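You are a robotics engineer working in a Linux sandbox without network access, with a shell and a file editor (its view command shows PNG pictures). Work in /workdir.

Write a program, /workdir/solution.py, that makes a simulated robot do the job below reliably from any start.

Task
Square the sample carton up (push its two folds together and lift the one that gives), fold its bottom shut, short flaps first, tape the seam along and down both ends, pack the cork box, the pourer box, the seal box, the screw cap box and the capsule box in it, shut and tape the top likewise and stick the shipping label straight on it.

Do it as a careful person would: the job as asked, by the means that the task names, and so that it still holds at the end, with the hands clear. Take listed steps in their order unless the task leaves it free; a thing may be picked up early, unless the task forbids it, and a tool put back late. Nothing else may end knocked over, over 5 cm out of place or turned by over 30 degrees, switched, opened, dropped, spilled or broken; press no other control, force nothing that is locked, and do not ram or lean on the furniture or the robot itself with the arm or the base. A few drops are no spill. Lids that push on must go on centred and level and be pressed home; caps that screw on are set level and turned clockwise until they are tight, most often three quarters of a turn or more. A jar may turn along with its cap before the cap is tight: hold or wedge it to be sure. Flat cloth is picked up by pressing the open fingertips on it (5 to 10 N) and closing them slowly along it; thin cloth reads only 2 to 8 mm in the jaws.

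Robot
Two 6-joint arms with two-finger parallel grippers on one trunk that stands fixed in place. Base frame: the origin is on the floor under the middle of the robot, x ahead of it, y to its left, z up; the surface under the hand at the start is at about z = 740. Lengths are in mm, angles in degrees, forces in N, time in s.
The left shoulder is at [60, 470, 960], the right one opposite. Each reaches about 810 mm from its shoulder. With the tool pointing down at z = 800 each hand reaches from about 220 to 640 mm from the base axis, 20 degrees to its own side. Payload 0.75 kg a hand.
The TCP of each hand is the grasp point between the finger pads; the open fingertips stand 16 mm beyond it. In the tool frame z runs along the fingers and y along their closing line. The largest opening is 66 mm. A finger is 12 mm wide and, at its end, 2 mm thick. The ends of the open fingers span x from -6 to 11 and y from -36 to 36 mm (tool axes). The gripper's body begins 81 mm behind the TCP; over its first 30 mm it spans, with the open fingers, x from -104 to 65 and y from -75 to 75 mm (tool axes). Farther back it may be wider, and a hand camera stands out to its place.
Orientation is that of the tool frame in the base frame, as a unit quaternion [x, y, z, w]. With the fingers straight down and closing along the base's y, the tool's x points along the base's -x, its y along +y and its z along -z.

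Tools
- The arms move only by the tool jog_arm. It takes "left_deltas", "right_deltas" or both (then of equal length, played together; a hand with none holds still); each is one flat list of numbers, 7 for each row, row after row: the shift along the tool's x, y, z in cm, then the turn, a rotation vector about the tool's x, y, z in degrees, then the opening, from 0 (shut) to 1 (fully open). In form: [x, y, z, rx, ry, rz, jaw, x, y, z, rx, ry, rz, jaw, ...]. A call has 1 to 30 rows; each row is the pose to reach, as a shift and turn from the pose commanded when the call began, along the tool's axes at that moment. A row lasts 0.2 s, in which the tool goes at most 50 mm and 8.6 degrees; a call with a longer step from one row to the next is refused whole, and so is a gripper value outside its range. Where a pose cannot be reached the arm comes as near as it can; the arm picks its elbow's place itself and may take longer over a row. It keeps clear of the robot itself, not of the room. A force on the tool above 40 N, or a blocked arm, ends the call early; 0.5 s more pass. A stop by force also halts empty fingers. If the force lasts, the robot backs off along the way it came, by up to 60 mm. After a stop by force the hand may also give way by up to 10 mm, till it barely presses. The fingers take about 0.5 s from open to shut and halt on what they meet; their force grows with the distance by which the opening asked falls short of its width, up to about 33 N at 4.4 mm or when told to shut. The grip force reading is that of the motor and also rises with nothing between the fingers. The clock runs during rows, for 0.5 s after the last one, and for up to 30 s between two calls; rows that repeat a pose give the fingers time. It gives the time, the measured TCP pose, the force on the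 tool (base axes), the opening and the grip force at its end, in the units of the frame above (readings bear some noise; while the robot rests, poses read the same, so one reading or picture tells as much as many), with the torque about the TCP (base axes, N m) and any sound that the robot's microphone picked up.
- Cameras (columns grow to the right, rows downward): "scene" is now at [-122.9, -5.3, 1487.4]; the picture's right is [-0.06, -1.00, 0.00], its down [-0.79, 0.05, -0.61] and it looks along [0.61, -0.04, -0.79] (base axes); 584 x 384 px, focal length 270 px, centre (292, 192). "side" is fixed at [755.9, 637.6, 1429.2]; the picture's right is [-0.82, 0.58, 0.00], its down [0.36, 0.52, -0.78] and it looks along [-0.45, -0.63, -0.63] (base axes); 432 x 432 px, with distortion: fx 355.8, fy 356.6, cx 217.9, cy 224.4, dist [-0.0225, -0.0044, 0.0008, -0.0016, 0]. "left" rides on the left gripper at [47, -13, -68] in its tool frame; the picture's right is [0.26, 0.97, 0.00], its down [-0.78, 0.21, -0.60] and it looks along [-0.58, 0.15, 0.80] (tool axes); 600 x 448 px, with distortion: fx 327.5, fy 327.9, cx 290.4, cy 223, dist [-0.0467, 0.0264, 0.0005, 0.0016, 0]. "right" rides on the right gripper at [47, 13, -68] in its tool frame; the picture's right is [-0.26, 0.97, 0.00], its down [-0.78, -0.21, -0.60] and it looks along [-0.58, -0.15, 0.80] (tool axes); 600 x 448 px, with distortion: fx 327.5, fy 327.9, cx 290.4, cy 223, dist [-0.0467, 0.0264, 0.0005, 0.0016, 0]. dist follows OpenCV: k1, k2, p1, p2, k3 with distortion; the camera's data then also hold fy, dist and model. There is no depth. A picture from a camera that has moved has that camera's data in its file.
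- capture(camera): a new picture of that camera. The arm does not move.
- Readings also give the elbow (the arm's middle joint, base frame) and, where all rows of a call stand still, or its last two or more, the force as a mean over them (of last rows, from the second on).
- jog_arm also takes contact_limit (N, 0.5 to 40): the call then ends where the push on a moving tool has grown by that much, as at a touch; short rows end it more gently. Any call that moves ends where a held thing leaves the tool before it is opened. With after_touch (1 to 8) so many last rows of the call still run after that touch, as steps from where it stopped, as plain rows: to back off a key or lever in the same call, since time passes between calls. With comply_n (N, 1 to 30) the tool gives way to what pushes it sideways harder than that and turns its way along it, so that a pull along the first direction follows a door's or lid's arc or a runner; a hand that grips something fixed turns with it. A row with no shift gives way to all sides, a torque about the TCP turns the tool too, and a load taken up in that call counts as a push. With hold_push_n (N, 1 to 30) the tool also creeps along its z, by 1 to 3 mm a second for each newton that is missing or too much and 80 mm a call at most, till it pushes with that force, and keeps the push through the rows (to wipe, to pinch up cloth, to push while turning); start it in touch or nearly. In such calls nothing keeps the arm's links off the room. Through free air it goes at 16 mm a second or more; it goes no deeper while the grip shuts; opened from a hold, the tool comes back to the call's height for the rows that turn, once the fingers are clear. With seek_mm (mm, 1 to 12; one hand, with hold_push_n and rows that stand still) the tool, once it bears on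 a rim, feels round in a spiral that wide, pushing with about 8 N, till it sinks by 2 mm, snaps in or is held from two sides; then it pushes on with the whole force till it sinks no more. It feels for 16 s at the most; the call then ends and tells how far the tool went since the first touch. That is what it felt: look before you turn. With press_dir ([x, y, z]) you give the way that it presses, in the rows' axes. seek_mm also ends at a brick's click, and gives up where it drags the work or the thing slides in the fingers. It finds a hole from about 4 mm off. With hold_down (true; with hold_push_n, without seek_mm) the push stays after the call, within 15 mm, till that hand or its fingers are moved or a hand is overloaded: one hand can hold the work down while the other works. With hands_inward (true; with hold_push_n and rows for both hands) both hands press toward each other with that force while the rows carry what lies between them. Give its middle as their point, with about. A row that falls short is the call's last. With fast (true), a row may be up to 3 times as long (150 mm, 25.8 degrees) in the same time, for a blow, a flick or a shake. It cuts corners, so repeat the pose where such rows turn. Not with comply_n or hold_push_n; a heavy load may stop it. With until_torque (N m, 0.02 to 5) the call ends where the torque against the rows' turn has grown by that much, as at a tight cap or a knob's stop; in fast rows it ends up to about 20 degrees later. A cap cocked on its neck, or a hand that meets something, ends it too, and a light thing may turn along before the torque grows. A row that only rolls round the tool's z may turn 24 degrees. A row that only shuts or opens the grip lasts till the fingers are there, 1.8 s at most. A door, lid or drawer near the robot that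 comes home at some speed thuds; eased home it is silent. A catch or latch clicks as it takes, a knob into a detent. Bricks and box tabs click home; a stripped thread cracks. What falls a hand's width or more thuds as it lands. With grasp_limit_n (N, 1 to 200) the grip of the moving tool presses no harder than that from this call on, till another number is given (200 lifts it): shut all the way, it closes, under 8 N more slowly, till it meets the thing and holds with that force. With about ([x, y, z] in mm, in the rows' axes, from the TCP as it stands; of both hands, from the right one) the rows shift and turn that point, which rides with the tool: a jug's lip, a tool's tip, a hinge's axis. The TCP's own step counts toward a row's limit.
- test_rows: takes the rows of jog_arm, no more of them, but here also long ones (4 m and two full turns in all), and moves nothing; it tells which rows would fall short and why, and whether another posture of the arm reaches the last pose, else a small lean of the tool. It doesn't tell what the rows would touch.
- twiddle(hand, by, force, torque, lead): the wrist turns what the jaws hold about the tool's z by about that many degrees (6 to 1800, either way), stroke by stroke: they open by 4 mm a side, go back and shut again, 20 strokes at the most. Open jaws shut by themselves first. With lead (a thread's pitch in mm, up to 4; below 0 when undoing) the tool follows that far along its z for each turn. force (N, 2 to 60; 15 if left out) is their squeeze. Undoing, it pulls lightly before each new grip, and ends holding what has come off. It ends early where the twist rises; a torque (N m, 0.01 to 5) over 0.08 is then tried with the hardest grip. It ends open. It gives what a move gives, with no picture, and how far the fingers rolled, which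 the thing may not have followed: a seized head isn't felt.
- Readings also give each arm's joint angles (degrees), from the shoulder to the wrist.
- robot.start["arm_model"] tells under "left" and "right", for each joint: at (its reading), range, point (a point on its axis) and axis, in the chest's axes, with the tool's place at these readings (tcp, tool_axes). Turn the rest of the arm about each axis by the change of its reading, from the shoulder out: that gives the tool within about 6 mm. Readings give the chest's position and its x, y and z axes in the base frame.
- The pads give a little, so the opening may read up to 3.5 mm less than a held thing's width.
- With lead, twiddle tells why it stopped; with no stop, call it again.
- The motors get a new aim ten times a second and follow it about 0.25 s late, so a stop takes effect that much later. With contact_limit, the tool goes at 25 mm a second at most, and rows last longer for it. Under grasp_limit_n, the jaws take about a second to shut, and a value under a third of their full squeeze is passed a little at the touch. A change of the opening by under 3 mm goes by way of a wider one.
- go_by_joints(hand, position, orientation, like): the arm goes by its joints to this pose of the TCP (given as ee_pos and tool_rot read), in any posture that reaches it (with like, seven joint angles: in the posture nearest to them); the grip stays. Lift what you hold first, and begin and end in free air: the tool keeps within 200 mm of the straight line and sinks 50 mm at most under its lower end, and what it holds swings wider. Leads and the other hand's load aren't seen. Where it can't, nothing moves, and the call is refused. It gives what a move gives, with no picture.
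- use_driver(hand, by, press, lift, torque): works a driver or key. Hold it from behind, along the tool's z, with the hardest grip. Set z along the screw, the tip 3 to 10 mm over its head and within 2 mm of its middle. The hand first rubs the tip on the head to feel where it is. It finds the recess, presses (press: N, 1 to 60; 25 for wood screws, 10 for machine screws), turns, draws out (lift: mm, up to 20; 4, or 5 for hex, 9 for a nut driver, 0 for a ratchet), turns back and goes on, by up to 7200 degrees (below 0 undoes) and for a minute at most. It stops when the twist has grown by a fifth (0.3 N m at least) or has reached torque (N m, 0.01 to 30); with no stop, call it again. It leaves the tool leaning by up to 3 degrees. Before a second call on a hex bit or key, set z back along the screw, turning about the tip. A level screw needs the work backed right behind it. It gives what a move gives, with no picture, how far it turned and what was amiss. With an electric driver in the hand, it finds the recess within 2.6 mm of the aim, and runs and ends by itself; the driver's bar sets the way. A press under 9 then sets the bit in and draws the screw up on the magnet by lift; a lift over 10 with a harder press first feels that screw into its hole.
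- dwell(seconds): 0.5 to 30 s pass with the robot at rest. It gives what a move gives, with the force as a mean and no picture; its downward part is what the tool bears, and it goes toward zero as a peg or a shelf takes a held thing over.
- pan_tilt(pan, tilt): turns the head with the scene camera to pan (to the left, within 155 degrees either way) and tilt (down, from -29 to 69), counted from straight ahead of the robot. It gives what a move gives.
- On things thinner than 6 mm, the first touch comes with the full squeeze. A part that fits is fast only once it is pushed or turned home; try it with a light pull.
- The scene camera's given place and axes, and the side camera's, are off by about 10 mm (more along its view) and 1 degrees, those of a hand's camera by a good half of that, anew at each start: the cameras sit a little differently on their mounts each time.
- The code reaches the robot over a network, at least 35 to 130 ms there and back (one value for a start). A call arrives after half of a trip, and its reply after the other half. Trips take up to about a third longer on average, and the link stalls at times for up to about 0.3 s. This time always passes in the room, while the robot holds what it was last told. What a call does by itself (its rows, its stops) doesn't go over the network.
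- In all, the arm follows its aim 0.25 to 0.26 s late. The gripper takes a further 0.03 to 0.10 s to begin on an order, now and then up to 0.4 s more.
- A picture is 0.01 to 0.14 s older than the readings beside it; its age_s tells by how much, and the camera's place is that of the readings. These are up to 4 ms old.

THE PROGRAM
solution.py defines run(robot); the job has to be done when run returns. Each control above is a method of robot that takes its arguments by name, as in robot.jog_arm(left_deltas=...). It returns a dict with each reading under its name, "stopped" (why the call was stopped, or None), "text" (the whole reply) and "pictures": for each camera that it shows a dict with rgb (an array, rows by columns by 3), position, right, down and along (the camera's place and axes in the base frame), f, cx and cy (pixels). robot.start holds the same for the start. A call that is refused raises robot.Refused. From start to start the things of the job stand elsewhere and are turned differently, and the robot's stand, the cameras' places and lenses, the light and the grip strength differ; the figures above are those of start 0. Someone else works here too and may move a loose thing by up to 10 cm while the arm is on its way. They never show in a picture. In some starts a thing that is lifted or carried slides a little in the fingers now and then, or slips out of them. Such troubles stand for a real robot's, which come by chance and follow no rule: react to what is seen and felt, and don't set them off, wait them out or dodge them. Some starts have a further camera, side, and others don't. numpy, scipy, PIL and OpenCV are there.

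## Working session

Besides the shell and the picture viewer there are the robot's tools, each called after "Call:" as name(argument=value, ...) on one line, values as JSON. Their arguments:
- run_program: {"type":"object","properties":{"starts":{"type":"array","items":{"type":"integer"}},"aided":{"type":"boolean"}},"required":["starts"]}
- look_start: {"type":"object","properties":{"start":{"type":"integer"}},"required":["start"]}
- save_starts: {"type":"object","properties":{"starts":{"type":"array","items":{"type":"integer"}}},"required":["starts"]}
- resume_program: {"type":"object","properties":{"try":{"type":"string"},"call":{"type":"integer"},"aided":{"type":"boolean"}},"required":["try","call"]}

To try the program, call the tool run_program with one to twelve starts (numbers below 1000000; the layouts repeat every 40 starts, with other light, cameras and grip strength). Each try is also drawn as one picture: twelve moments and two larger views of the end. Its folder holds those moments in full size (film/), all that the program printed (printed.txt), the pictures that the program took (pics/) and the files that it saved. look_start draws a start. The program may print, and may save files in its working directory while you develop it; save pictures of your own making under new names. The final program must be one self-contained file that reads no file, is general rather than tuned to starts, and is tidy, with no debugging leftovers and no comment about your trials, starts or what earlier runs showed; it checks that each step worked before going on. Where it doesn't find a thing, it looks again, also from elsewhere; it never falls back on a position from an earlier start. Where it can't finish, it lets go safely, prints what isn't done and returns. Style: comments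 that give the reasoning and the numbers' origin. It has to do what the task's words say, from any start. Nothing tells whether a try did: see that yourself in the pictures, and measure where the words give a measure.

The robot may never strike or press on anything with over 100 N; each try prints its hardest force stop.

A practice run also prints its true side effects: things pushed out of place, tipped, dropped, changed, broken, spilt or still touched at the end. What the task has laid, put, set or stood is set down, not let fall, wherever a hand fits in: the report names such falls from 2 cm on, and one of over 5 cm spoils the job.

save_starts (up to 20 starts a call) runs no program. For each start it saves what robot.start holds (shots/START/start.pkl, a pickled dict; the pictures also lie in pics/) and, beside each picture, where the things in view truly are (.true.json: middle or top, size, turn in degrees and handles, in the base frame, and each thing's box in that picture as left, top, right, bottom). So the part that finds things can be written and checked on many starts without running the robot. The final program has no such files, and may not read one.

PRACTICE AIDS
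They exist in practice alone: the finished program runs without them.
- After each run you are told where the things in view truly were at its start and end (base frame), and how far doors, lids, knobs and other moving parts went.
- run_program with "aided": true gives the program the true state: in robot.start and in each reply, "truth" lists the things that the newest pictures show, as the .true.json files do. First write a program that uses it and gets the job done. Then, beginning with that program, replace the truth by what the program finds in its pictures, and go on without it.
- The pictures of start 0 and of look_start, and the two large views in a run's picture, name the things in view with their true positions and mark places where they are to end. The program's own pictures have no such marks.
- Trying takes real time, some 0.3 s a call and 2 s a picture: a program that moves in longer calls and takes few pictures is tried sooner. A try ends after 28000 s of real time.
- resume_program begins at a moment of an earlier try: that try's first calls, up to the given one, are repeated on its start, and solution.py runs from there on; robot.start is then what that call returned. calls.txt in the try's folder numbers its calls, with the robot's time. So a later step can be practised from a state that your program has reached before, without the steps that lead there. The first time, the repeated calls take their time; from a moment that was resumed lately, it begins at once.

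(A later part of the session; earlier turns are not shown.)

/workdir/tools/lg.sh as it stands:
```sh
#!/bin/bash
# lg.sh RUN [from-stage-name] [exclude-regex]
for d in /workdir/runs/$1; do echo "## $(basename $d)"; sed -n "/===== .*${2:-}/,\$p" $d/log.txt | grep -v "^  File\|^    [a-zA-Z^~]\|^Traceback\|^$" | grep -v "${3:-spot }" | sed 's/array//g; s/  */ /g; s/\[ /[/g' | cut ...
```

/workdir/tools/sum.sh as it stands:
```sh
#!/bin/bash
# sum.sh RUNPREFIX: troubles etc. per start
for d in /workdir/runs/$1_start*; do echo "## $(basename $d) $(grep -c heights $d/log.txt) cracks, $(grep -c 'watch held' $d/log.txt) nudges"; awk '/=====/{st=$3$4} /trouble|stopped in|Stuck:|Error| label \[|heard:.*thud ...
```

Call:
run_program(starts=[75,76,83,95,99,150,111,112,116,102], aided=true)

```text
start 75: the program ran to its end; ended at 1118 s after 714 calls; force stops 0; side effects: none; picture: runs/099_start75/film.png
truly, at the start (base frame, mm): sample carton middle [496.0, -176.0, 742.0], turned -82.0 degrees; cork box middle [309.0, -8.0, 759.0], turned -89.0 degrees; sample carton inside top [452.0, -183.0, 828.0], turned -82.0 degrees; pourer box middle [416.0, 98.0, 760.0], turned -76.0 degrees; seal box middle [330.0, 107.0, 757.0], turned -115.0 degrees; screw cap box middle [414.0, 245.0, 758.0], turned -17.0 degrees; capsule box middle [556.0, 249.0, 760.0], turned 59.0 degrees; shipping label middle [566.0, 75.0, 815.0], turned -80.0 degrees; sample carton left bottom flap middle [402.0, -154.0, 749.0], turned to 0.0 degrees (shut 90.0, open 0.0); sample carton front bottom flap middle [403.0, -189.0, 742.0], turned to 0.0 degrees (shut 90.0, open 0.0); label feeder middle [592.0, 79.0, 777.0], turned -80.0 degrees; sample carton left wall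 middle [491.0, -142.0, 749.0], turned to 2.0 degrees (shut 90.0, open 0.0); sample carton back bottom flap middle [426.0, -358.0, 752.0], turned to 0.0 degrees (shut 90.0, open 0.0); sample carton left top flap middle [580.0, -129.0, 749.0], turned to 0.0 degrees (shut 90.0, open 0.0); sample carton right bottom flap middle [435.0, -392.0, 745.0], turned to -0.0 degrees (shut 90.0, open 0.0); sample carton back wall middle [519.0, -345.0, 752.0], turned to 178.0 degrees (shut 90.0, open 0.0)
truly, at the end (base frame, mm): cork box middle [418.0, -255.0, 766.0], turned 134.0 degrees; sample carton inside top [372.0, -212.0, 748.0], turned -47.0 degrees; pourer box middle [422.0, -260.0, 805.0], turned 134.0 degrees; seal box middle [371.0, -136.0, 764.0], turned 134.0 degrees; screw cap box middle [317.0, -192.0, 765.0], turned 134.0 degrees; capsule box middle [321.0, -187.0, 803.0], turned -44.0 degrees; shipping label middle [404.0, -180.0, 845.0], turned -137.0 degrees; clamp disc middle [375.0, 765.0, 750.0], turned -90.0 degrees
truly, parts that move: sample carton left bottom flap turns from 90 (shut) to 0 (open) degrees: 0 at the start, 0 to 110.4 on the way, 89.7 at the end; sample carton front bottom flap turns from 90 (shut) to 0 (open) degrees: 0 at the start, 0 to 90.3 on the way, 90 at the end; sample carton left wall turns from 90 (shut) to 0 (open) degrees: 2 at the start, 2 to 129.8 on the way, 89.8 at the end; sample carton back bottom flap turns from 90 (shut) to 0 (open) degrees: 0 at the start, 0 to 90.3 on the way, 90 at the end; sample carton left top flap turns from 90 (shut) to 0 (open) degrees: 0 at the start, 0 to 99.7 on the way, 90 at the end; sample carton right bottom flap turns from 90 (shut) to 0 (open) degrees: -0 at the start, -0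 to 105.5 on the way, 89.7 at the end; sample carton back wall turns from 90 (shut) to 0 (open) degrees: 178 at the start, 50.2 to 178 on the way, 90.2 at the end; sample carton front top flap turns from 90 (shut) to 0 (open) degrees: 0 at the start, 0 to 90.3 on the way, 90.3 at the end

start 76: the program ran to its end; ended at 1206 s after 707 calls; force stops 0; side effects: none; picture: runs/099_start76/film.png
truly, at the start (base frame, mm): sample carton middle [456.0, -103.0, 742.0], turned -66.0 degrees; cork box middle [465.0, 355.0, 759.0], turned 1.0 degrees; sample carton inside top [415.0, -121.0, 828.0], turned -66.0 degrees; pourer box middle [426.0, 128.0, 760.0], turned -93.0 degrees; seal box middle [503.0, 126.0, 757.0], turned -72.0 degrees; screw cap box middle [339.0, 162.0, 758.0], turned 121.0 degrees; capsule box middle [452.0, 257.0, 760.0], turned -67.0 degrees; shipping label middle [633.0, 132.0, 815.0], turned -64.0 degrees; sample carton left bottom flap middle [360.0, -107.0, 749.0], turned to 0.0 degrees (shut 90.0, open 0.0); sample carton front bottom flap middle [370.0, -140.0, 742.0], turned to 0.0 degrees (shut 90.0, open 0.0); sample carton left wall middle [442.0, -71.0, 749.0], turned to 2.0 degrees (shut 90.0, open 0.0); sample carton back bottom flap middle [438.0, -296.0, 752.0], turned to 0.0 degrees (shut 90.0, open 0.0); sample carton back wall middle [524.0, -258.0, 752.0], turned to 178.0 degrees (shut 90.0, open 0.0); sample carton left top flap middle [524.0, -34.0, 749.0], turned to 0.0 degrees (shut 90.0, open 0.0); sample carton front top flap middle [542.0, -65.0, 742.0], turned to 0.0 degrees (shut 90.0, open 0.0); label feeder middle [656.0, 144.0, 777.0], turned -64.0 degrees
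truly, at the end (base frame, mm): sample carton middle [426.0, -150.0, 792.0], turned -46.0 degrees; sample carton inside top [364.0, -211.0, 748.0], turned -46.0 degrees; pourer box middle [411.0, -256.0, 805.0], turned 136.0 degrees; seal box middle [361.0, -141.0, 764.0], turned -45.0 degrees; screw cap box middle [308.0, -193.0, 765.0], turned 133.0 degrees; capsule box middle [315.0, -192.0, 803.0], turned 133.0 degrees; shipping label middle [397.0, -181.0, 845.0], turned -136.0 degrees; red tape gun middle [469.0, -540.0, 769.0], turned 21.0 degrees
truly, parts that move: sample carton left bottom flap turns from 90 (shut) to 0 (open) degrees: 0 at the start, 0 to 98.9 on the way, 89.7 at the end; sample carton front bottom flap turns from 90 (shut) to 0 (open) degrees: 0 at the start, 0 to 90.3 on the way, 90 at the end; sample carton left wall turns from 90 (shut) to 0 (open) degrees: 2 at the start, 2 to 128.7 on the way, 89.1 at the end; sample carton back bottom flap turns from 90 (shut) to 0 (open) degrees: 0 at the start, 0 to 90.3 on the way, 90 at the end; sample carton back wall turns from 90 (shut) to 0 (open) degrees: 178 at the start, 51.3 to 178 on the way, 90.9 at the end; sample carton left top flap turns from 90 (shut) to 0 (open) degrees: 0 at the start, 0 to 99.8 on the way, 90 at the end; sample carton front top flap turns from 90 (shut) to 0 (open) degrees: 0 at the start, -1.5 to 90.3 on the way, 90.3 at the end; sample carton back top flap turns from 90 (shut) to 0 (open) degrees: 0 at the start, -1 to 90.3 on the way, 89.7 at the end
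Folding again, as the flaps jam.

start 83: the program ran to its end; ended at 1189 s after 769 calls; force stops 1, the hardest at 40 N; side effects: none; picture: runs/099_start83/film.png
truly, at the start (base frame, mm): sample carton middle [389.0, -192.0, 742.0], turned -68.0 degrees; cork box middle [312.0, 63.0, 759.0], turned 86.0 degrees; sample carton inside top [348.0, -209.0, 828.0], turned -68.0 degrees; pourer box middle [350.0, 294.0, 760.0], turned 130.0 degrees; seal box middle [489.0, 4.0, 757.0], turned -28.0 degrees; screw cap box middle [392.0, 87.0, 758.0], turned -80.0 degrees; capsule box middle [491.0, 125.0, 760.0], turned -27.0 degrees; shipping label middle [590.0, 54.0, 815.0], turned -92.0 degrees; sample carton left bottom flap middle [292.0, -193.0, 749.0], turned to 0.0 degrees (shut 90.0, open 0.0); sample carton left wall middle [375.0, -159.0, 749.0], turned to 2.0 degrees (shut 90.0, open 0.0); sample carton front bottom flap middle [302.0, -227.0, 742.0], turned to 0.0 degrees (shut 90.0, open 0.0); sample carton back bottom flap middle [367.0, -384.0, 752.0], turned to 0.0 degrees (shut 90.0, open 0.0); sample carton back wall middle [454.0, -349.0, 752.0], turned to 178.0 degrees (shut 90.0, open 0.0); sample carton left top flap middle [459.0, -125.0, 749.0], turned to 0.0 degrees (shut 90.0, open 0.0); sample carton front top flap middle [476.0, -156.0, 742.0], turned to 0.0 degrees (shut 90.0, open 0.0); sample carton back top flap middle [540.0, -313.0, 752.0], turned to 0.0 degrees (shut 90.0, open 0.0)
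truly, at the end (base frame, mm): sample carton middle [452.0, -156.0, 792.0], turned -50.0 degrees; cork box middle [424.0, -264.0, 766.0], turned 131.0 degrees; sample carton inside top [386.0, -212.0, 748.0], turned -50.0 degrees; pourer box middle [428.0, -266.0, 805.0], turned -48.0 degrees; seal box middle [391.0, -139.0, 764.0], turned -50.0 degrees; screw cap box middle [334.0, -196.0, 765.0], turned 130.0 degrees; capsule box middle [330.0, -191.0, 803.0], turned -49.0 degrees; shipping label middle [418.0, -184.0, 845.0], turned -140.0 degrees; clamp disc middle [375.0, 765.0, 750.0], turned -90.0 degrees
truly, parts that move: sample carton left bottom flap turns from 90 (shut) to 0 (open) degrees: 0 at the start, 0 to 103.9 on the way, 89.7 at the end; sample carton left wall turns from 90 (shut) to 0 (open) degrees: 2 at the start, 2 to 131.1 on the way, 89.6 at the end; sample carton front bottom flap turns from 90 (shut) to 0 (open) degrees: 0 at the start, -1.1 to 90.3 on the way, 90 at the end; sample carton back bottom flap turns from 90 (shut) to 0 (open) degrees: 0 at the start, -1.5 to 90.3 on the way, 90 at the end; sample carton back wall turns from 90 (shut) to 0 (open) degrees: 178 at the start, 48.9 to 178 on the way, 90.4 at the end; sample carton left top flap turns from 90 (shut) to 0 (open) degrees: 0 at the start, 0 to 100 on the way, 90 at the end; sample carton front top flap turns from 90 (shut) to 0 (open) degrees: 0 at the start, -0.5 to 90.3 on the way, 90.3 at the end; sample carton back top flap turns from 90 (shut) to 0 (open) degrees: 0 at the start, -2 to 90.3 on the way, 89.8 at the end
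Trying again, as the folds does not give.

start 95: the program ran to its end; ended at 1161 s after 710 calls; force stops 1, the hardest at 47 N; side effects: none; picture: runs/099_start95/film.png
truly, at the start (base frame, mm): sample carton middle [395.0, -215.0, 742.0], turned -90.0 degrees; cork box middle [273.0, 47.0, 759.0], turned 51.0 degrees; sample carton inside top [350.0, -215.0, 828.0], turned -90.0 degrees; pourer box middle [455.0, -35.0, 760.0], turned -47.0 degrees; seal box middle [552.0, 141.0, 757.0], turned 94.0 degrees; screw cap box middle [360.0, 204.0, 758.0], turned -101.0 degrees; capsule box middle [430.0, 110.0, 760.0], turned 4.0 degrees; shipping label middle [555.0, 10.0, 815.0], turned -90.0 degrees; sample carton left wall middle [395.0, -180.0, 749.0], turned to 2.0 degrees (shut 90.0, open 0.0); sample carton left bottom flap middle [305.0, -180.0, 749.0], turned to 0.0 degrees (shut 90.0, open 0.0); sample carton front bottom flap middle [301.0, -215.0, 742.0], turned to 0.0 degrees (shut 90.0, open 0.0); sample carton left top flap middle [485.0, -180.0, 749.0], turned to 0.0 degrees (shut 90.0, open 0.0); sample carton front top flap middle [489.0, -215.0, 742.0], turned to 0.0 degrees (shut 90.0, open 0.0); sample carton back wall middle [395.0, -385.0, 752.0], turned to 178.0 degrees (shut 90.0, open 0.0); sample carton back bottom flap middle [301.0, -385.0, 752.0], turned to 0.0 degrees (shut 90.0, open 0.0); sample carton back top flap middle [489.0, -385.0, 752.0], turned to 0.0 degrees (shut 90.0, open 0.0)
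truly, at the end (base frame, mm): sample carton middle [424.0, -152.0, 792.0], turned -51.0 degrees; cork box middle [398.0, -263.0, 766.0], turned -53.0 degrees; sample carton inside top [356.0, -207.0, 748.0], turned -51.0 degrees; pourer box middle [397.0, -262.0, 805.0], turned -53.0 degrees; seal box middle [361.0, -134.0, 764.0], turned -54.0 degrees; screw cap box middle [299.0, -186.0, 765.0], turned 131.0 degrees; capsule box middle [303.0, -181.0, 803.0], turned -48.0 degrees; shipping label middle [393.0, -177.0, 845.0], turned -141.0 degrees; red tape gun middle [430.0, -657.0, 769.0], turned 9.0 degrees; clamp disc middle [325.0, 715.0, 750.0], turned -90.0 degrees
truly, parts that move: sample carton left wall turns from 90 (shut) to 0 (open) degrees: 2 at the start, 2 to 129.6 on the way, 89.7 at the end; sample carton left bottom flap turns from 90 (shut) to 0 (open) degrees: 0 at the start, 0 to 92.9 on the way, 89.7 at the end; sample carton front bottom flap turns from 90 (shut) to 0 (open) degrees: 0 at the start, 0 to 90.3 on the way, 90 at the end; sample carton left top flap turns from 90 (shut) to 0 (open) degrees: 0 at the start, 0 to 99.8 on the way, 90 at the end; sample carton front top flap turns from 90 (shut) to 0 (open) degrees: 0 at the start, 0 to 90.3 on the way, 90.3 at the end; sample carton back wall turns from 90 (shut) to 0 (open) degrees: 178 at the start, 50.4 to 178 on the way, 90.3 at the end; sample carton back bottom flap turns from 90 (shut) to 0 (open) degrees: 0 at the start, -0.1 to 90.3 on the way, 90 at the end; sample carton back top flap turns from 90 (shut) to 0 (open) degrees: 0 at the start, -0.4 to 90.3 on the way, 89.7 at the end

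start 99: the program ran to its end; ended at 1251 s after 780 calls; force stops 0; side effects: none; picture: runs/099_start99/film.png
truly, at the start (base frame, mm): sample carton middle [351.0, -196.0, 742.0], turned -81.0 degrees; cork box middle [334.0, 27.0, 759.0], turned -56.0 degrees; sample carton inside top [307.0, -203.0, 828.0], turned -81.0 degrees; pourer box middle [427.0, 26.0, 760.0], turned -85.0 degrees; seal box middle [358.0, 248.0, 757.0], turned 5.0 degrees; screw cap box middle [517.0, 34.0, 758.0], turned -91.0 degrees; capsule box middle [412.0, 164.0, 760.0], turned 151.0 degrees; shipping label middle [617.0, 121.0, 815.0], turned -108.0 degrees; clamp disc middle [375.0, 765.0, 750.0], turned -90.0 degrees; sample carton left wall middle [345.0, -161.0, 749.0], turned to 2.0 degrees (shut 90.0, open 0.0); sample carton left bottom flap middle [256.0, -175.0, 749.0], turned to 0.0 degrees (shut 90.0, open 0.0); sample carton front bottom flap middle [258.0, -211.0, 742.0], turned to 0.0 degrees (shut 90.0, open 0.0); sample carton left top flap middle [434.0, -146.0, 749.0], turned to 0.0 degrees (shut 90.0, open 0.0); sample carton front top flap middle [443.0, -180.0, 742.0], turned to 0.0 degrees (shut 90.0, open 0.0); sample carton back wall middle [378.0, -363.0, 752.0], turned to 178.0 degrees (shut 90.0, open 0.0); sample carton back bottom flap middle [285.0, -378.0, 752.0], turned to 0.0 degrees (shut 90.0, open 0.0)
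truly, at the end (base frame, mm): sample carton middle [312.0, -269.0, 876.0], turned -50.0 degrees; cork box middle [402.0, 335.0, 759.0], turned 0.0 degrees; sample carton inside top [378.0, -213.0, 921.0], turned -50.0 degrees; pourer box middle [528.0, 332.0, 760.0], turned 90.0 degrees; seal box middle [358.0, 248.0, 757.0], turned 5.0 degrees; screw cap box middle [462.0, 233.0, 758.0], turned 0.0 degrees; capsule box middle [412.0, 164.0, 760.0], turned 151.0 degrees; shipping label middle [617.0, 121.0, 815.0], turned -108.0 degrees; sample carton left bottom flap middle [328.0, -154.0, 923.0], turned to 90.0 degrees (shut 90.0, open 0.0); sample carton front bottom flap middle [345.0, -241.0, 927.0], turned to 90.3 degrees (shut 90.0, open 0.0); sample carton back bottom flap middle [413.0, -186.0, 927.0], turned to 90.3 degrees (shut 90.0, open 0.0); sample carton left wall middle [300.0, -121.0, 876.0], turned to 89.3 degrees (shut 90.0, open 0.0); sample carton right bottom flap middle [430.0, -274.0, 923.0], turned to 90.0 degrees (shut 90.0, open 0.0); sample carton back wall middle [446.0, -159.0, 876.0], turned to 90.7 degrees (shut 90.0, open 0.0); sample carton left top flap middle [300.0, -121.0, 786.0], turned to 0.8 degrees (shut 90.0, open 0.0); sample carton right wall middle [457.0, -307.0, 876.0], turned to 89.3 degrees (shut 90.0, open 0.0)
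truly, parts that move: sample carton left wall turns from 90 (shut) to 0 (open) degrees: 2 at the start, 2 to 126.5 on the way, 89.3 at the end; sample carton left bottom flap turns from 90 (shut) to 0 (open) degrees: 0 at the start, 0 to 145.4 on the way, 90 at the end; sample carton front bottom flap turns from 90 (shut) to 0 (open) degrees: 0 at the start, 0 to 90.3 on the way, 90.3 at the end; sample carton left top flap turns from 90 (shut) to 0 (open) degrees: 0 at the start, -1.2 to 2.2 on the way, 0.8 at the end; sample carton front top flap turns from 90 (shut) to 0 (open) degrees: 0 at the start, -12.9 to 7.2 on the way, -3.6 at the end; sample carton back wall turns from 90 (shut) to 0 (open) degrees: 178 at the start, 53.5 to 178 on the way, 90.7 at the end; sample carton back bottom flap turns from 90 (shut) to 0 (open) degrees: 0 at the start, -0.1 to 90.3 on the way, 90.3 at the end; sample carton back top flap turns from 90 (shut) to 0 (open) degrees: 0 at the start, -10.8 to 17.8 on the way, 6.8 at the end
Folding again, as the flaps jam.
Folding again, as a long flap does not give.
Folding again, as the carton is not standing as it should.
Trying again, as the tape does not take on the seam and the left end.
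Trying again, as the tape does not take on the seam and the left end.
Trying again, as the right arm met something on its way: stopped in row 23 (right hand): the held thing left the tool; the commanded pose is now the measured one.
Trying again, as the gun handle is nowhere to be seen.
Going on, although the gun handle is nowhere to be seen.
Trying again, as the tape gun does not lie ready.
Trying again, as the gun handle is nowhere to be seen.
Going on, although the gun handle is nowhere to be seen.
FAILED seal Stuck('the tape gun does not lie ready')

start 150: the program ran to its end; ended at 1224 s after 795 calls; force stops 0; side effects: none; picture: runs/099_start150/film.png
truly, at the start (base frame, mm): sample carton middle [345.0, -165.0, 742.0], turned -90.0 degrees; cork box middle [204.0, 140.0, 759.0], turned -89.0 degrees; sample carton inside top [300.0, -165.0, 828.0], turned -90.0 degrees; pourer box middle [320.0, 50.0, 760.0], turned -93.0 degrees; seal box middle [396.0, 2.0, 757.0], turned -111.0 degrees; screw cap box middle [325.0, 245.0, 758.0], turned -2.0 degrees; capsule box middle [409.0, 156.0, 760.0], turned 58.0 degrees; shipping label middle [505.0, 60.0, 815.0], turned -90.0 degrees; red tape gun middle [374.0, -606.0, 769.0], turned 10.0 degrees; sample carton right top flap middle [435.0, -370.0, 745.0], turned to -0.0 degrees (shut 90.0, open 0.0); sample carton back top flap middle [439.0, -335.0, 752.0], turned to 0.0 degrees (shut 90.0, open 0.0); sample carton back wall middle [345.0, -335.0, 752.0], turned to 178.0 degrees (shut 90.0, open 0.0); label feeder middle [531.0, 60.0, 777.0], turned -90.0 degrees; sample carton back bottom flap middle [251.0, -335.0, 752.0], turned to 0.0 degrees (shut 90.0, open 0.0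); sample carton left wall middle [345.0, -130.0, 749.0], turned to 2.0 degrees (shut 90.0, open 0.0); sample carton left bottom flap middle [255.0, -130.0, 749.0], turned to 0.0 degrees (shut 90.0, open 0.0)
truly, at the end (base frame, mm): sample carton middle [440.0, -138.0, 792.0], turned -47.0 degrees; cork box middle [419.0, -242.0, 766.0], turned 132.0 degrees; sample carton inside top [376.0, -197.0, 748.0], turned -47.0 degrees; pourer box middle [418.0, -244.0, 805.0], turned -48.0 degrees; seal box middle [374.0, -128.0, 764.0], turned 134.0 degrees; screw cap box middle [319.0, -173.0, 765.0], turned -46.0 degrees; capsule box middle [326.0, -173.0, 803.0], turned 134.0 degrees; shipping label middle [407.0, -167.0, 845.0], turned -138.0 degrees; red tape gun middle [382.0, -607.0, 769.0], turned 18.0 degrees; clamp disc middle [275.0, 765.0, 750.0], turned -90.0 degrees
truly, parts that move: sample carton right top flap turns from 90 (shut) to 0 (open) degrees: -0 at the start, -0 to 98.4 on the way, 90 at the end; sample carton back top flap turns from 90 (shut) to 0 (open) degrees: 0 at the start, -4.5 to 90.3 on the way, 89.7 at the end; sample carton back wall turns from 90 (shut) to 0 (open) degrees: 178 at the start, 51.8 to 178 on the way, 92 at the end; sample carton back bottom flap turns from 90 (shut) to 0 (open) degrees: 0 at the start, -0.5 to 90.3 on the way, 90 at the end; sample carton left wall turns from 90 (shut) to 0 (open) degrees: 2 at the start, 2 to 128.2 on the way, 88 at the end; sample carton left bottom flap turns from 90 (shut) to 0 (open) degrees: 0 at the start, 0 to 121.1 on the way, 89.7 at the end; sample carton front top flap turns from 90 (shut) to 0 (open) degrees: 0 at the start, -4.9 to 90.3 on the way, 90.2 at the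 end; sample carton left top flap turns from 90 (shut) to 0 (open) degrees: 0 at the start, 0 to 99.8 on the way, 90 at the end
Folding again, as the flaps jam.

start 111: the program ran to its end; ended at 1197 s after 751 calls; force stops 0; side effects: none; picture: runs/099_start111/film.png
truly, at the start (base frame, mm): sample carton middle [411.0, -211.0, 742.0], turned -74.0 degrees; cork box middle [332.0, 141.0, 759.0], turned -12.0 degrees; sample carton inside top [368.0, -223.0, 828.0], turned -74.0 degrees; pourer box middle [426.0, 67.0, 760.0], turned -88.0 degrees; seal box middle [507.0, 75.0, 757.0], turned -82.0 degrees; screw cap box middle [469.0, 251.0, 758.0], turned 173.0 degrees; capsule box middle [339.0, -18.0, 760.0], turned -50.0 degrees; shipping label middle [611.0, 138.0, 815.0], turned -96.0 degrees; sample carton back wall middle [458.0, -374.0, 752.0], turned to 178.0 degrees (shut 90.0, open 0.0); sample carton back bottom flap middle [367.0, -400.0, 752.0], turned to 0.0 degrees (shut 90.0, open 0.0); sample carton right wall middle [467.0, -408.0, 745.0], turned to 2.0 degrees (shut 90.0, open 0.0); sample carton back top flap middle [548.0, -348.0, 752.0], turned to 0.0 degrees (shut 90.0, open 0.0); sample carton right bottom flap middle [381.0, -433.0, 745.0], turned to -0.0 degrees (shut 90.0, open 0.0); sample carton left wall middle [401.0, -177.0, 749.0], turned to 2.0 degrees (shut 90.0, open 0.0); sample carton front bottom flap middle [320.0, -237.0, 742.0], turned to 0.0 degrees (shut 90.0, open 0.0); sample carton right top flap middle [554.0, -383.0, 745.0], turned to -0.0 degrees (shut 90.0, open 0.0)
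truly, at the end (base frame, mm): cork box middle [416.0, -239.0, 766.0], turned 132.0 degrees; sample carton inside top [381.0, -201.0, 748.0], turned -49.0 degrees; pourer box middle [422.0, -243.0, 805.0], turned 132.0 degrees; seal box middle [381.0, -137.0, 764.0], turned 131.0 degrees; screw cap box middle [327.0, -181.0, 765.0], turned -49.0 degrees; capsule box middle [333.0, -183.0, 803.0], turned -48.0 degrees; shipping label middle [411.0, -172.0, 845.0], turned -139.0 degrees; clamp disc middle [375.0, 765.0, 750.0], turned -90.0 degrees
truly, parts that move: sample carton back wall turns from 90 (shut) to 0 (open) degrees: 178 at the start, 50.5 to 178 on the way, 90.4 at the end; sample carton back bottom flap turns from 90 (shut) to 0 (open) degrees: 0 at the start, 0 to 90.3 on the way, 90 at the end; sample carton right wall turns from 90 (shut) to 0 (open) degrees: 2 at the start, 2 to 129.5 on the way, 89.6 at the end; sample carton back top flap turns from 90 (shut) to 0 (open) degrees: 0 at the start, -0.6 to 90.3 on the way, 89.8 at the end; sample carton right bottom flap turns from 90 (shut) to 0 (open) degrees: -0 at the start, -0 to 99.8 on the way, 89.7 at the end; sample carton left wall turns from 90 (shut) to 0 (open) degrees: 2 at the start, 2 to 129.5 on the way, 89.6 at the end; sample carton front bottom flap turns from 90 (shut) to 0 (open) degrees: 0 at the start, 0 to 90.3 on the way, 90 at the end; sample carton right top flap turns from 90 (shut) to 0 (open) degrees: -0 at the start, -0 to 98.4 on the way, 89.9 at the end

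start 112: the program ran to its end; ended at 330 s after 162 calls; force stops 0; side effects: none; picture: runs/099_start112/film.png
truly, at the start (base frame, mm): sample carton middle [514.0, -149.0, 742.0], turned -118.0 degrees; cork box middle [321.0, -7.0, 759.0], turned -71.0 degrees; sample carton inside top [474.0, -128.0, 828.0], turned -118.0 degrees; pourer box middle [509.0, 139.0, 760.0], turned -33.0 degrees; seal box middle [500.0, 40.0, 757.0], turned -88.0 degrees; screw cap box middle [375.0, 138.0, 758.0], turned 120.0 degrees; capsule box middle [492.0, 247.0, 760.0], turned 30.0 degrees; shipping label middle [625.0, 62.0, 815.0], turned -85.0 degrees; sample carton back bottom flap middle [350.0, -254.0, 752.0], turned to 0.0 degrees (shut 90.0, open 0.0); sample carton front bottom flap middle [431.0, -104.0, 742.0], turned to 0.0 degrees (shut 90.0, open 0.0); sample carton left bottom flap middle [451.0, -75.0, 749.0], turned to 0.0 degrees (shut 90.0, open 0.0); sample carton right bottom flap middle [337.0, -286.0, 745.0], turned to -0.0 degrees (shut 90.0, open 0.0); sample carton back wall middle [433.0, -298.0, 752.0], turned to 178.0 degrees (shut 90.0, open 0.0); sample carton left wall middle [530.0, -118.0, 749.0], turned to 2.0 degrees (shut 90.0, open 0.0); sample carton right wall middle [416.0, -329.0, 745.0], turned to 2.0 degrees (shut 90.0, open 0.0); sample carton back top flap middle [515.0, -343.0, 752.0], turned to 0.0 degrees (shut 90.0, open 0.0)
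truly, at the end (base frame, mm): sample carton middle [529.0, -186.0, 742.0], turned -150.0 degrees; cork box middle [516.0, 348.0, 759.0], turned -179.0 degrees; sample carton inside top [506.0, -147.0, 828.0], turned -150.0 degrees; pourer box middle [509.0, 139.0, 760.0], turned -33.0 degrees; seal box middle [294.0, 286.0, 757.0], turned 91.0 degrees; screw cap box middle [392.0, 348.0, 758.0], turned 1.0 degrees; capsule box middle [492.0, 247.0, 760.0], turned 30.0 degrees; shipping label middle [625.0, 62.0, 815.0], turned -85.0 degrees; clamp disc middle [375.0, 765.0, 750.0], turned -90.0 degrees
truly, parts that move: sample carton back bottom flap turns from 90 (shut) to 0 (open) degrees: 0 at the start, 0 to 0 on the way, 0 at the end; sample carton front bottom flap turns from 90 (shut) to 0 (open) degrees: 0 at the start, 0 to 0 on the way, 0 at the end; sample carton left bottom flap turns from 90 (shut) to 0 (open) degrees: 0 at the start, 0 to 0.3 on the way, 0.3 at the end; sample carton right bottom flap turns from 90 (shut) to 0 (open) degrees: -0 at the start, -0 to 0.1 on the way, 0.1 at the end; sample carton back wall turns from 90 (shut) to 0 (open) degrees: 178 at the start, 178 to 178 on the way, 178 at the end; sample carton left wall turns from 90 (shut) to 0 (open) degrees: 2 at the start, 2 to 2 on the way, 2 at the end; sample carton right wall turns from 90 (shut) to 0 (open) degrees: 2 at the start, 2 to 2 on the way, 2 at the end; sample carton back top flap turns from 90 (shut) to 0 (open) degrees: 0 at the start, 0 to 0 on the way, 0 at the end
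Trying again, as there is no way to drag the carton.
Trying again, as there is no way to drag the carton.
Trying again, as there is no way to drag the carton.
Trying again, as there is no way to drag the carton.
FAILED square Stuck('there is no way to drag the carton')

start 116: the program ran to its end; ended at 1110 s after 697 calls; force stops 0; side effects: none; picture: runs/099_start116/film.png
truly, at the start (base frame, mm): sample carton middle [456.0, -103.0, 742.0], turned -66.0 degrees; cork box middle [465.0, 355.0, 759.0], turned 1.0 degrees; sample carton inside top [415.0, -121.0, 828.0], turned -66.0 degrees; pourer box middle [426.0, 128.0, 760.0], turned -93.0 degrees; seal box middle [502.0, 126.0, 757.0], turned -72.0 degrees; screw cap box middle [339.0, 162.0, 758.0], turned 121.0 degrees; capsule box middle [452.0, 257.0, 760.0], turned -67.0 degrees; shipping label middle [633.0, 133.0, 815.0], turned -64.0 degrees; sample carton left bottom flap middle [360.0, -107.0, 749.0], turned to 0.0 degrees (shut 90.0, open 0.0); sample carton front bottom flap middle [370.0, -140.0, 742.0], turned to 0.0 degrees (shut 90.0, open 0.0); sample carton left wall middle [442.0, -70.0, 749.0], turned to 2.0 degrees (shut 90.0, open 0.0); sample carton left top flap middle [524.0, -34.0, 749.0], turned to 0.0 degrees (shut 90.0, open 0.0); sample carton back bottom flap middle [438.0, -296.0, 752.0], turned to 0.0 degrees (shut 90.0, open 0.0); sample carton front top flap middle [542.0, -65.0, 742.0], turned to 0.0 degrees (shut 90.0, open 0.0); label feeder middle [656.0, 144.0, 777.0], turned -64.0 degrees; sample carton back wall middle [524.0, -258.0, 752.0], turned to 178.0 degrees (shut 90.0, open 0.0)
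truly, at the end (base frame, mm): sample carton middle [440.0, -144.0, 792.0], turned -45.0 degrees; cork box middle [419.0, -243.0, 766.0], turned -42.0 degrees; sample carton inside top [379.0, -205.0, 748.0], turned -45.0 degrees; pourer box middle [423.0, -249.0, 805.0], turned 136.0 degrees; seal box middle [371.0, -137.0, 764.0], turned 136.0 degrees; screw cap box middle [323.0, -190.0, 765.0], turned 136.0 degrees; capsule box middle [329.0, -193.0, 803.0], turned 137.0 degrees; shipping label middle [413.0, -175.0, 845.0], turned -136.0 degrees
truly, parts that move: sample carton left bottom flap turns from 90 (shut) to 0 (open) degrees: 0 at the start, 0 to 102.1 on the way, 89.7 at the end; sample carton front bottom flap turns from 90 (shut) to 0 (open) degrees: 0 at the start, 0 to 90.3 on the way, 90 at the end; sample carton left wall turns from 90 (shut) to 0 (open) degrees: 2 at the start, 2 to 129.5 on the way, 89.7 at the end; sample carton left top flap turns from 90 (shut) to 0 (open) degrees: 0 at the start, 0 to 99.7 on the way, 90 at the end; sample carton back bottom flap turns from 90 (shut) to 0 (open) degrees: 0 at the start, 0 to 90.3 on the way, 90 at the end; sample carton front top flap turns from 90 (shut) to 0 (open) degrees: 0 at the start, -0.4 to 90.3 on the way, 90.3 at the end; sample carton back wall turns from 90 (shut) to 0 (open) degrees: 178 at the start, 50.5 to 178 on the way, 90.3 at the end; sample carton right bottom flap turns from 90 (shut) to 0 (open) degrees: -0 at the start, -0 to 102.6 on the way, 89.7 at the end

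start 102: the program ran to its end; ended at 1305 s after 788 calls; force stops 2, the hardest at 43 N; side effects: none; picture: runs/099_start102/film.png
truly, at the start (base frame, mm): sample carton middle [494.0, -156.0, 742.0], turned -85.0 degrees; cork box middle [380.0, 78.0, 759.0], turned 98.0 degrees; sample carton inside top [450.0, -160.0, 828.0], turned -85.0 degrees; pourer box middle [449.0, 311.0, 760.0], turned 148.0 degrees; seal box middle [546.0, 113.0, 757.0], turned -178.0 degrees; screw cap box middle [423.0, 198.0, 758.0], turned -174.0 degrees; capsule box middle [638.0, 231.0, 760.0], turned 51.0 degrees; shipping label middle [660.0, 101.0, 815.0], turned -93.0 degrees; sample carton left bottom flap middle [401.0, -129.0, 749.0], turned to 0.0 degrees (shut 90.0, open 0.0); sample carton front bottom flap middle [401.0, -164.0, 742.0], turned to 0.0 degrees (shut 90.0, open 0.0); sample carton left wall middle [491.0, -121.0, 749.0], turned to 2.0 degrees (shut 90.0, open 0.0); sample carton back bottom flap middle [416.0, -333.0, 752.0], turned to 0.0 degrees (shut 90.0, open 0.0); sample carton right bottom flap middle [423.0, -368.0, 745.0], turned to -0.0 degrees (shut 90.0, open 0.0); sample carton back wall middle [509.0, -325.0, 752.0], turned to 178.0 degrees (shut 90.0, open 0.0); sample carton left top flap middle [581.0, -113.0, 749.0], turned to 0.0 degrees (shut 90.0, open 0.0); sample carton front top flap middle [588.0, -147.0, 742.0], turned to 0.0 degrees (shut 90.0, open 0.0)
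truly, at the end (base frame, mm): cork box middle [444.0, -231.0, 766.0], turned 133.0 degrees; sample carton inside top [405.0, -190.0, 748.0], turned -46.0 degrees; pourer box middle [446.0, -240.0, 805.0], turned 133.0 degrees; seal box middle [396.0, -121.0, 764.0], turned 134.0 degrees; screw cap box middle [352.0, -177.0, 765.0], turned 136.0 degrees; capsule box middle [360.0, -175.0, 803.0], turned -46.0 degrees; shipping label middle [440.0, -161.0, 845.0], turned -136.0 degrees
truly, parts that move: sample carton left bottom flap turns from 90 (shut) to 0 (open) degrees: 0 at the start, 0 to 114.5 on the way, 89.7 at the end; sample carton front bottom flap turns from 90 (shut) to 0 (open) degrees: 0 at the start, 0 to 90.3 on the way, 90 at the end; sample carton left wall turns from 90 (shut) to 0 (open) degrees: 2 at the start, 2 to 128 on the way, 89.5 at the end; sample carton back bottom flap turns from 90 (shut) to 0 (open) degrees: 0 at the start, 0 to 90.3 on the way, 90 at the end; sample carton right bottom flap turns from 90 (shut) to 0 (open) degrees: -0 at the start, -0 to 99.3 on the way, 89.7 at the end; sample carton back wall turns from 90 (shut) to 0 (open) degrees: 178 at the start, 52 to 178 on the way, 90.5 at the end; sample carton left top flap turns from 90 (shut) to 0 (open) degrees: 0 at the start, 0 to 99.7 on the way, 90 at the end; sample carton front top flap turns from 90 (shut) to 0 (open) degrees: 0 at the start, -1.6 to 90.3 on the way, 90.3 at the end
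Trying again, as the way to the seal box does not give.
```

```bash
cd /workdir && W=170 tools/sum.sh 099; W=190 tools/lg.sh 099_start99 close_bottom "spot \|true\|  force\|heard: rip" | awk '/===== 4/{exit} {print}' | head -70
```

```text
## 099_start102 3 cracks, 0 nudges
0survey 57 v23 spot label [663. 94. -3.] 99.0
3close_bottom 325 v123 spot label [660. 97. -4.] 50.0
5turn_over 431 v173 spot label [660. 97. -4.]
5turn_over 453 v184 spot label [660. 97. -4.]
6fill 512 REPLY stopped in row 2 (left hand): the force on the tool passed its limit at 43 N 
6fill 515 REPLY stopped in row 7 (left hand): the force on the tool passed its limit at 40 N 
6fill 515 v210 trouble the way to the seal box does not give
6fill 521 v211 spot label [662. 97. -3.] 100.0
7close_top 597 v240 spot label [662. 97. -3.]
9label 752 v315 spot label [662. 97. -3.]
9label 755 v317 spot label [661. 94. -3.] 95.8
9label 759 v319 spot label [664. 96. -2.] 100.0
9label 787 v327 label [2.3 45.5 0.5] 89.0
## 099_start111 2 cracks, 0 nudges
0survey 59 v23 spot label [610. 135. -6.] 85.6
3close_bottom 295 v109 spot label [603. 140. -5.] 100.0
5turn_over 405 v159 spot label [605. 137. -6.] 100.0
5turn_over 424 v170 spot label [605. 137. -6.]
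7close_top 550 v218 spot label [602. 140. -6.] 71.4
9label 708 v293 spot label [602. 137. -6.] 71.4
9label 711 v295 spot label [607. 136. -6.] 81.2
9label 715 v297 spot label [608. 138. -5.] 100.0
9label 750 v305 label [-0.3 43.4 -0.8] 93.6
## 099_start112 0 cracks, 0 nudges
0survey 59 v23 spot label [627. 48. 3.] 97.0
2square 142 v53 trouble there is no way to drag the carton
2square 147 v54 spot label [625. 52. 4.] 100.0
2square 147 v54 trouble there is no way to drag the carton
2square 152 v55 spot label [625. 52. 4.] 100.0
2square 152 v55 trouble there is no way to drag the carton
2square 157 v56 spot label [625. 52. 4.] 100.0
2square 157 v56 trouble there is no way to drag the carton
2square 162 v57 spot label [625. 52. 4.] 100.0
2square arms.Stuck: there is no way to drag the carton
## 099_start116 1 cracks, 0 nudges
0survey 57 v23 spot label [637. 136. 25.] 89.0
3close_bottom 234 v97 spot label [633. 140. 25.] 35.7
5turn_over 345 v147 spot label [637. 136. 25.]
5turn_over 366 v158 spot label [637. 136. 25.]
7close_top 492 v205 spot label [633. 140. 25.] 35.7
9label 654 v280 spot label [637. 136. 25.]
9label 657 v282 spot label [634. 137. 26.] 97.6
9label 661 v284 spot label [634. 140. 26.] 78.6
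9label 695 v292 label [1.9 44.6 -0.4] 97.8
## 099_start150 1 cracks, 0 nudges
0survey 57 v23 spot label [502. 62. -0.] 96.3
3close_bottom 305 v126 trouble the flaps jam
3close_bottom 311 v130 spot label [504. 61. -0.] 50.0
5turn_over 426 v183 spot label [504. 61. -0.]
5turn_over 446 v194 spot label [504. 61. -0.]
5turn_over 467 v205 spot label [509. 58. 0.] 85.7
7close_top 584 v251 spot label [509. 58. 0.]
9label 744 v327 spot label [509. 58. 0.]
9label 747 v329 spot label [505. 60. -0.] 98.4
9label 754 v331 spot label [509. 59. 1.] 100.0
9label 793 v339 label [-2.4 42.7 0.1] 100.0
## 099_start75 2 cracks, 0 nudges
0survey 58 v23 spot label [568. 80. 10.] 96.1
3close_bottom 259 v103 spot label [568. 79. 10.] 78.6
5turn_over 374 v155 spot label [570. 78. 10.] 100.0
5turn_over 395 v166 spot label [570. 78. 10.]
7close_top 512 v212 spot label [570. 78. 10.]
9label 668 v287 spot label [570. 78. 10.]
9label 671 v289 spot label [570. 79. 10.] 97.0
9label 678 v291 spot label [573. 80. 9.] 100.0
9label 713 v299 label [-1.2 45.5 -0.3] 100.0
## 099_start76 1 cracks, 0 nudges
0survey 57 v23 spot label [638. 133. 24.] 90.4
3close_bottom 252 v103 spot label [635. 135. 25.] 35.7
5turn_over 359 v153 spot label [638. 133. 24.]
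5turn_over 380 v164 spot label [638. 133. 24.]
7close_top 504 v211 spot label [635. 136. 26.] 50.0
7close_top 570 v243 trouble the flaps jam
9label 665 v287 spot label [635. 136. 26.]
9label 668 v289 spot label [636. 134. 26.] 96.7
9label 673 v291 spot label [639. 138. 25.] 92.9
9label 705 v299 label [-0. 43.9 -0. ] 100.0
## 099_start83 3 cracks, 0 nudges
0survey 56 v23 spot label [589. 68. -2.] 93.4
2square 139 REPLY stopped in row 2 (left hand): the force on the tool passed its limit at 40 N 
2square 139 v50 trouble the folds does not give
2square 144 v51 spot label [592. 65. -2.] 95.8
3close_bottom 297 v110 spot label [590. 66. -2.] 28.6
5turn_over 407 v161 spot label [592. 65. -2.] 95.8
5turn_over 428 v172 spot label [592. 63. -1.] 14.3
7close_top 555 v218 spot label [592. 66. -2.] 7.1
9label 724 v297 spot label [591. 63. -1.] 100.0
9label 727 v299 spot label [593. 66. -2.] 96.9
9label 733 v301 spot label [596. 64. -1.] 100.0
9label 768 v309 label [-3.6 41.7 0.4] 98.4
## 099_start95 1 cracks, 0 nudges
0survey 58 v23 spot label [550. 18. 1.] 86.2
2square 147 REPLY stopped in row 4 (left hand): the force on the tool passed its limit at 47 N 
3close_bottom 257 v102 spot label [553. 18. -0.] 7.1
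5turn_over 367 v152 spot label [554. 10. 1.] 92.9
5turn_over 389 v163 spot label [556. 9. 2.] 42.9
7close_top 510 v211 spot label [556. 9. 2.]
9label 666 v286 spot label [556. 9. 2.]
9label 669 v288 spot label [555. 15. -0.] 95.9
9label 676 v290 spot label [560. 12. 1.] 100.0
9label 709 v298 label [-1. 45. 0.8] 89.3
## 099_start99 1 cracks, 0 nudges
0survey 58 v23 spot label [613. 127. -18.] 96.8
3close_bottom 248 v94 trouble the flaps jam
3close_bottom 267 REPLY stopped in row 3 (left hand): the held thing left the tool; the commanded pose is now the measured one []
3close_bottom 270 REPLY stopped in row 12 (right hand): the arm was blocked; the commanded pose is now the measured one []
3close_bottom 270 v103 trouble a long flap does not give
3close_bottom 289 v113 trouble the carton is not standing as it should
3close_bottom 348 v142 spot label [615. 127. -17.] 71.4
4seal 458 v192 trouble the tape does not take on the seam and the left end
4seal 463 v193 spot label [617. 125. -17.] 100.0
4seal 559 v236 trouble the tape does not take on the seam and the left end
4seal 564 v237 spot label [617. 125. -17.] 100.0
4seal 640 REPLY stopped in row 23 (right hand): the held thing left the tool; the commanded pose is now the measured one ['heard: thud, thud']
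4seal 641 v272 trouble the right arm met something on its way: stopped in row 23 (right hand): the held thing left the tool; the commanded pose is now the measured one
4seal 646 v273 spot label [617. 125. -17.] 100.0
4seal 665 v286 trouble the gun handle is nowhere to be seen
4seal 670 v287 spot label [617. 125. -17.] 96.4
4seal 710 v308 trouble the tape gun does not lie ready
4seal 715 v309 spot label [617. 125. -17.] 100.0
4seal 734 v322 trouble the gun handle is nowhere to be seen
4seal 740 v323 spot label [617. 125. -17.] 100.0
4seal arms.Stuck: the tape gun does not lie ready
## 099_start99
193 ===== 3 close_bottom t 339.0 cpu 44
203 v74 carton [359. -129.9 -86.2 4.3 2.6 -0.4 3.8 1. ] 78.8
205 watch tuck lF[-1.4,0.6,-2.1][5,-2,9] rF[-0.2,5.5,-2.1][4,-6,1] c[362, -138, 876] yaw -86.5 tilt 0.0 th 88.7 [17, 17, 0, 0]
207 watch tuck lF[-0.9,-1.3,-2.6][5,1,5] rF[-1.4,5.4,-1.5][6,-8,-2] c[363, -135, 876] yaw -86.1 tilt 0.0 th 90.1 [54, 57, 0, 0]
209 watch tuck lF[-1.3,3.4,-2.6][2,-3,5] rF[0.4,-0.8,-1.8][-2,0,-2] c[361, -135, 876] yaw -86.0 tilt 0.0 th 90.2 [94, 101, 0, 0]
211 watch tuck lF[-1.7,4.7,-0.4][1,-4,6] rF[0.2,-0.8,1.0][-1,1,-2] c[361, -135, 876] yaw -85.0 tilt 0.1 th 87.1 [48, 52, 0, 0]
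214 v81 carton [363.6 -129. -85.1 0.6 52. 52.3 -1.1 -0.1] 80.4
223 v84 carton [362.4 -129.8 -85. 2.5 52. 53.4 -1.1 1.3] 89.0
225 watch down lF[-1.7,2.6,-3.3][4,-1,1] rF[-0.4,-2.5,-2.4][-2,4,-2] c[361, -136, 876] yaw -85.0 tilt 0.1 th 87.9 [88, 91, 0, 0]
229 watch settled lF[-0.8,0.9,-3.9][2,0,1] rF[0.3,-2.0,-2.6][-3,4,-2] c[360, -135, 876] yaw -85.2 tilt 0.1 th 87.7 [89, 92, 0, 0]
231 watch clamped lF[1.0,-2.1,-4.7][-2,1,-1] rF[0.4,2.0,-4.0][1,-5,-2] c[361, -138, 876] yaw -84.7 tilt 0.1 th 87.7 [87, 86, 2, 0]
233 watch turned lF[0.3,-1.6,-4.8][0,1,1] rF[5.8,5.6,-7.5][-1,-4,1] c[361, -137, 876] yaw -85.2 tilt 0.0 th 88.6 [93, 89, 47, 47]
236 watch opened lF[0.6,-1.2,-6.1][-1,0,3] rF[0.3,3.4,-1.7][5,-6,3] c[358, -142, 880] yaw -85.9 tilt 1.8 th 88.6 [88, 88, 51, 31]
238 watch 50 lF[2.4,1.4,-5.5][-10,-4,3] rF[-2.6,3.9,-7.3][10,-6,14] c[346, -153, 890] yaw -88.2 tilt 7.3 th 88.9 [88, 86, 46, 22]
240 watch rocked 14 lF[2.9,-0.3,-6.1][-11,-3,3] rF[-0.8,3.4,-6.4][4,-4,11] c[344, -153, 890] yaw -89.0 tilt 7.3 th 89.2 [88, 86, 46, 28]
242 watch rocked 12 lF[3.0,-1.6,-6.5][-10,-1,4] rF[-0.5,3.4,-6.4][3,-3,11] c[343, -152, 889] yaw -89.7 tilt 6.7 th 89.2 [88, 86, 46, 29]
244 watch rocked 12 lF[2.9,-1.0,-6.5][-10,-2,4] rF[-0.2,3.4,-6.4][2,-3,11] c[343, -152, 888] yaw -89.8 tilt 5.9 th 89.3 [88, 86, 46, 29]
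246 watch 90 lF[7.4,2.3,-4.9][-29,-7,0] rF[-3.4,3.5,-8.2][13,-11,-1] c[318, -157, 879] yaw -93.0 tilt 2.8 th 90.7 [86, 88, 47, 29]
248 v94 trouble the flaps jam None
253 v97 carton [344.5 -141.5 -89.5 0.8 87. 87.3 19.9 32.8] 57.7
253 v97 carton [345.3 -140.7 -90. -0.9 52. 51.6 -1.7 24.3] 50.1
253 v97 carton [344.5 -140.4 -89.5 -0.5 88.3 87.2 19.9 24.1] 71.4
253 v97 carton [344.6 -140.7 -89.6 -0.8 63.4 60.9 19.5 24.1] 60.6
253 v97 carton [344.5 -140.9 -89.5 0.3 87.3 87.1 19.8 26.9] 61.8
260 v100 carton [346.1 -142.4 -90.1 -0. 60. 61. 21.3 25.6] 83.5
262 watch down lF[0.0,-0.4,-2.9][-1,2,-5] rF[-0.8,-0.4,-1.2][-1,-2,-6] c[344, -147, 874] yaw -90.0 tilt 1.4 th 89.8 [96, 97, 23, 22]
266 watch settled lF[-0.0,1.4,-3.4][-1,-1,-1] rF[0.5,0.4,-3.2][-1,-1,-3] c[344, -149, 874] yaw -89.9 tilt 1.3 th 90.9 [87, 91, 23, 22]
267 REPLY stopped in row 3 (left hand): the held thing left the tool; the commanded pose is now the measured one []
269 watch clamped lF[0.3,0.6,0.1][-2,-1,0] rF[-0.5,0.4,0.0][1,-1,0] c[346, -151, 874] yaw -90.0 tilt 1.4 th 91.6 [72, 83, 6, 2]
270 REPLY stopped in row 12 (right hand): the arm was blocked; the commanded pose is now the measured one []
270 v103 trouble a long flap does not give None
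271 REPLY None ["left hand out of reach, approached as far as the arm can: row 1 (row 1: the arm can't take that pose from this posture; short by 0.0 mm and 3.0 degrees)"]
275 v106 carton [352.8 -146. -94.5 -2.3 60. 60. 16.1 0.7] 84.0
275 v106 carton [350.6 -145.7 -94.3 -1.8 52. 51.9 17.6 -0.7] 73.3
275 v106 carton [348.2 -146.8 -93.5 -0.6 87. 87. 47.6 48. ] 37.4
275 v106 carton [352. -146.8 -94.9 -1.9 87. 87. 16.3 48.1] 55.3
275 v106 carton [348.3 -147. -91. -0.4 87. 87. 43.6 1.8] 64.4
275 v106 carry the carton (0, (35, 35, 35)) 30.9
275 v106 carry the carton (0, (35, 35, 35)) 31.2
283 v109 carton [475. -126.3 -85.5 -2.3 52. 52. -12.3 -1.1] 8.3
286 v111 carton [428.6 -123.1 -95.1 -0.9 52. 68.7 -1.9 12.5] 25.5
289 v113 carton [419.6 -118.8 -102.3 -0.4 52. 69.1 14.4 6.1] 45.4
289 v113 trouble the carton is not standing as it should None
294 v116 carton [422.5 -120.2 -103.8 -0.3 51.4 52.8 14.6 6.7] 58.1
294 v116 carton [422.3 -120.3 -104.2 -0.2 87. 87.2 47.8 48.2] 37.6
294 v116 carton [422.7 -120.1 -103.7 -0.1 60. 61.2 14.7 7. ] 61.9
294 v116 carton [423. -120.4 -103.8 -0.1 87. 87.3 14.5 48.6] 46.5
294 v116 carton [422.3 -120. -104. -0.3 87.1 87.2 47.8 6.6] 56.2
294 v116 carry the carton (0, (35, 35, 35)) 24.8
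294 v116 carry the carton (0, (35, 35, 35)) 33.6
302 v119 carton [422.7 -119.8 -104.1 0.3 61. 60. 14.6 6. ] 58.0
304 watch carrying lF[-2.4,-6.4,-0.9][3,0,5] rF[-0.3,7.3,-0.6][6,-2,3] c[427, -125, 877] yaw -103.8 tilt 0.5 th 89.1 [88, 77, 15, 0]
306 watch carrying lF[-4.2,-0.5,1.1][7,-4,6] rF[-0.6,11.6,-2.4][6,-5,2] c[366, -138, 889] yaw -90.9 tilt 0.0 th 89.1 [88, 77, 15, 0]
308 watch carrying lF[-3.0,-2.7,-0.8][6,-4,10] rF[-0.1,12.2,-3.3][6,-5,3] c[366, -138, 880] yaw -90.9 tilt 0.8 th 89.1 [88, 77, 15, 0]
310 watch carrying lF[-2.2,5.6,1.0][1,-5,4] rF[0.0,1.0,0.2][0,-1,-1] c[363, -137, 876] yaw -90.7 tilt 0.1 th 89.1 [88, 77, 15, 0]
313 v126 carton [363.9 -132.1 -90.1 0.4 62. 60. 13.7 7. ] 60.5
320 v129 carton [360.9 -133.4 -89.4 1.8 60. 60.5 15.1 7.8] 73.9
322 watch down lF[0.6,0.8,-0.9][-5,2,-11] rF[-0.4,-2.4,-1.2][-3,3,-5] c[363, -137, 876] yaw -90.6 tilt 0.1 th 89.0 [115, 96, 16, 8]
326 watch settled lF[-1.4,2.8,-0.9][1,1,-7] rF[0.3,0.2,-3.4][-1,-1,-2] c[363, -137, 876] yaw -90.5 tilt 0.0 th 88.7 [107, 92, 16, 8]
328 watch clamped lF[-1.3,2.5,-1.7][2,0,-5] rF[-0.0,1.3,-3.8][1,-3,-2] c[361, -138, 877] yaw -90.0 tilt 0.2 th 88.7 [99, 85, 6, 3]
330 watch turned lF[-2.8,0.9,-4.5][10,1,3] rF[2.4,3.4,-6.3][2,-4,2] c[365, -138, 878] yaw -91.7 tilt 0.5 th 90.3 [99, 88, 44, 44]
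333 watch opened lF[-2.8,1.8,-5.5][9,-1,4] rF[3.0,3.7,-7.2][5,-1,16] c[366, -141, 879] yaw -90.5 tilt 1.1 th 88.7 [93, 86, 45, 18]
335 watch 50 lF[-0.1,3.4,-5.2][-2,-5,4] rF[-1.9,2.7,-3.1][5,-6,2] c[351, -146, 878] yaw -93.1 tilt 0.9 th 89.6 [92, 87, 46, 38]
337 watch 90 lF[-1.4,2.5,-5.1][3,-2,3] rF[-0.5,2.0,-8.2][3,-5,-1] c[354, -145, 877] yaw -94.0 tilt 0.6 th 90.0 [91, 90, 46, 90]
340 watch 50 lF[1.5,1.8,-1.1][-3,-2,-1] rF[-0.8,1.8,-7.9][4,-5,-1] c[355, -144, 876] yaw -94.0 tilt 0.1 th 89.8 [90, 90, 47, 90]
342 watch 90 lF[0.4,3.3,-7.2][-6,-5,0] rF[-1.1,1.5,-7.7][4,-5,-2] c[355, -145, 876] yaw -94.0 tilt 0.2 th 89.8 [90, 90, 89, 90]
347 v141 carton [357.2 -137.9 -93.7 -0.1 87. 87.3 49.5 51.7] 81.1
347 v141 carton [351.4 -140.5 -93.9 0.2 52. 52.5 0.3 -0.9] 19.1
347 v141 carton [357.3 -138.7 -94.1 -0.2 87. 87.3 49.4 27.1] 49.5
```

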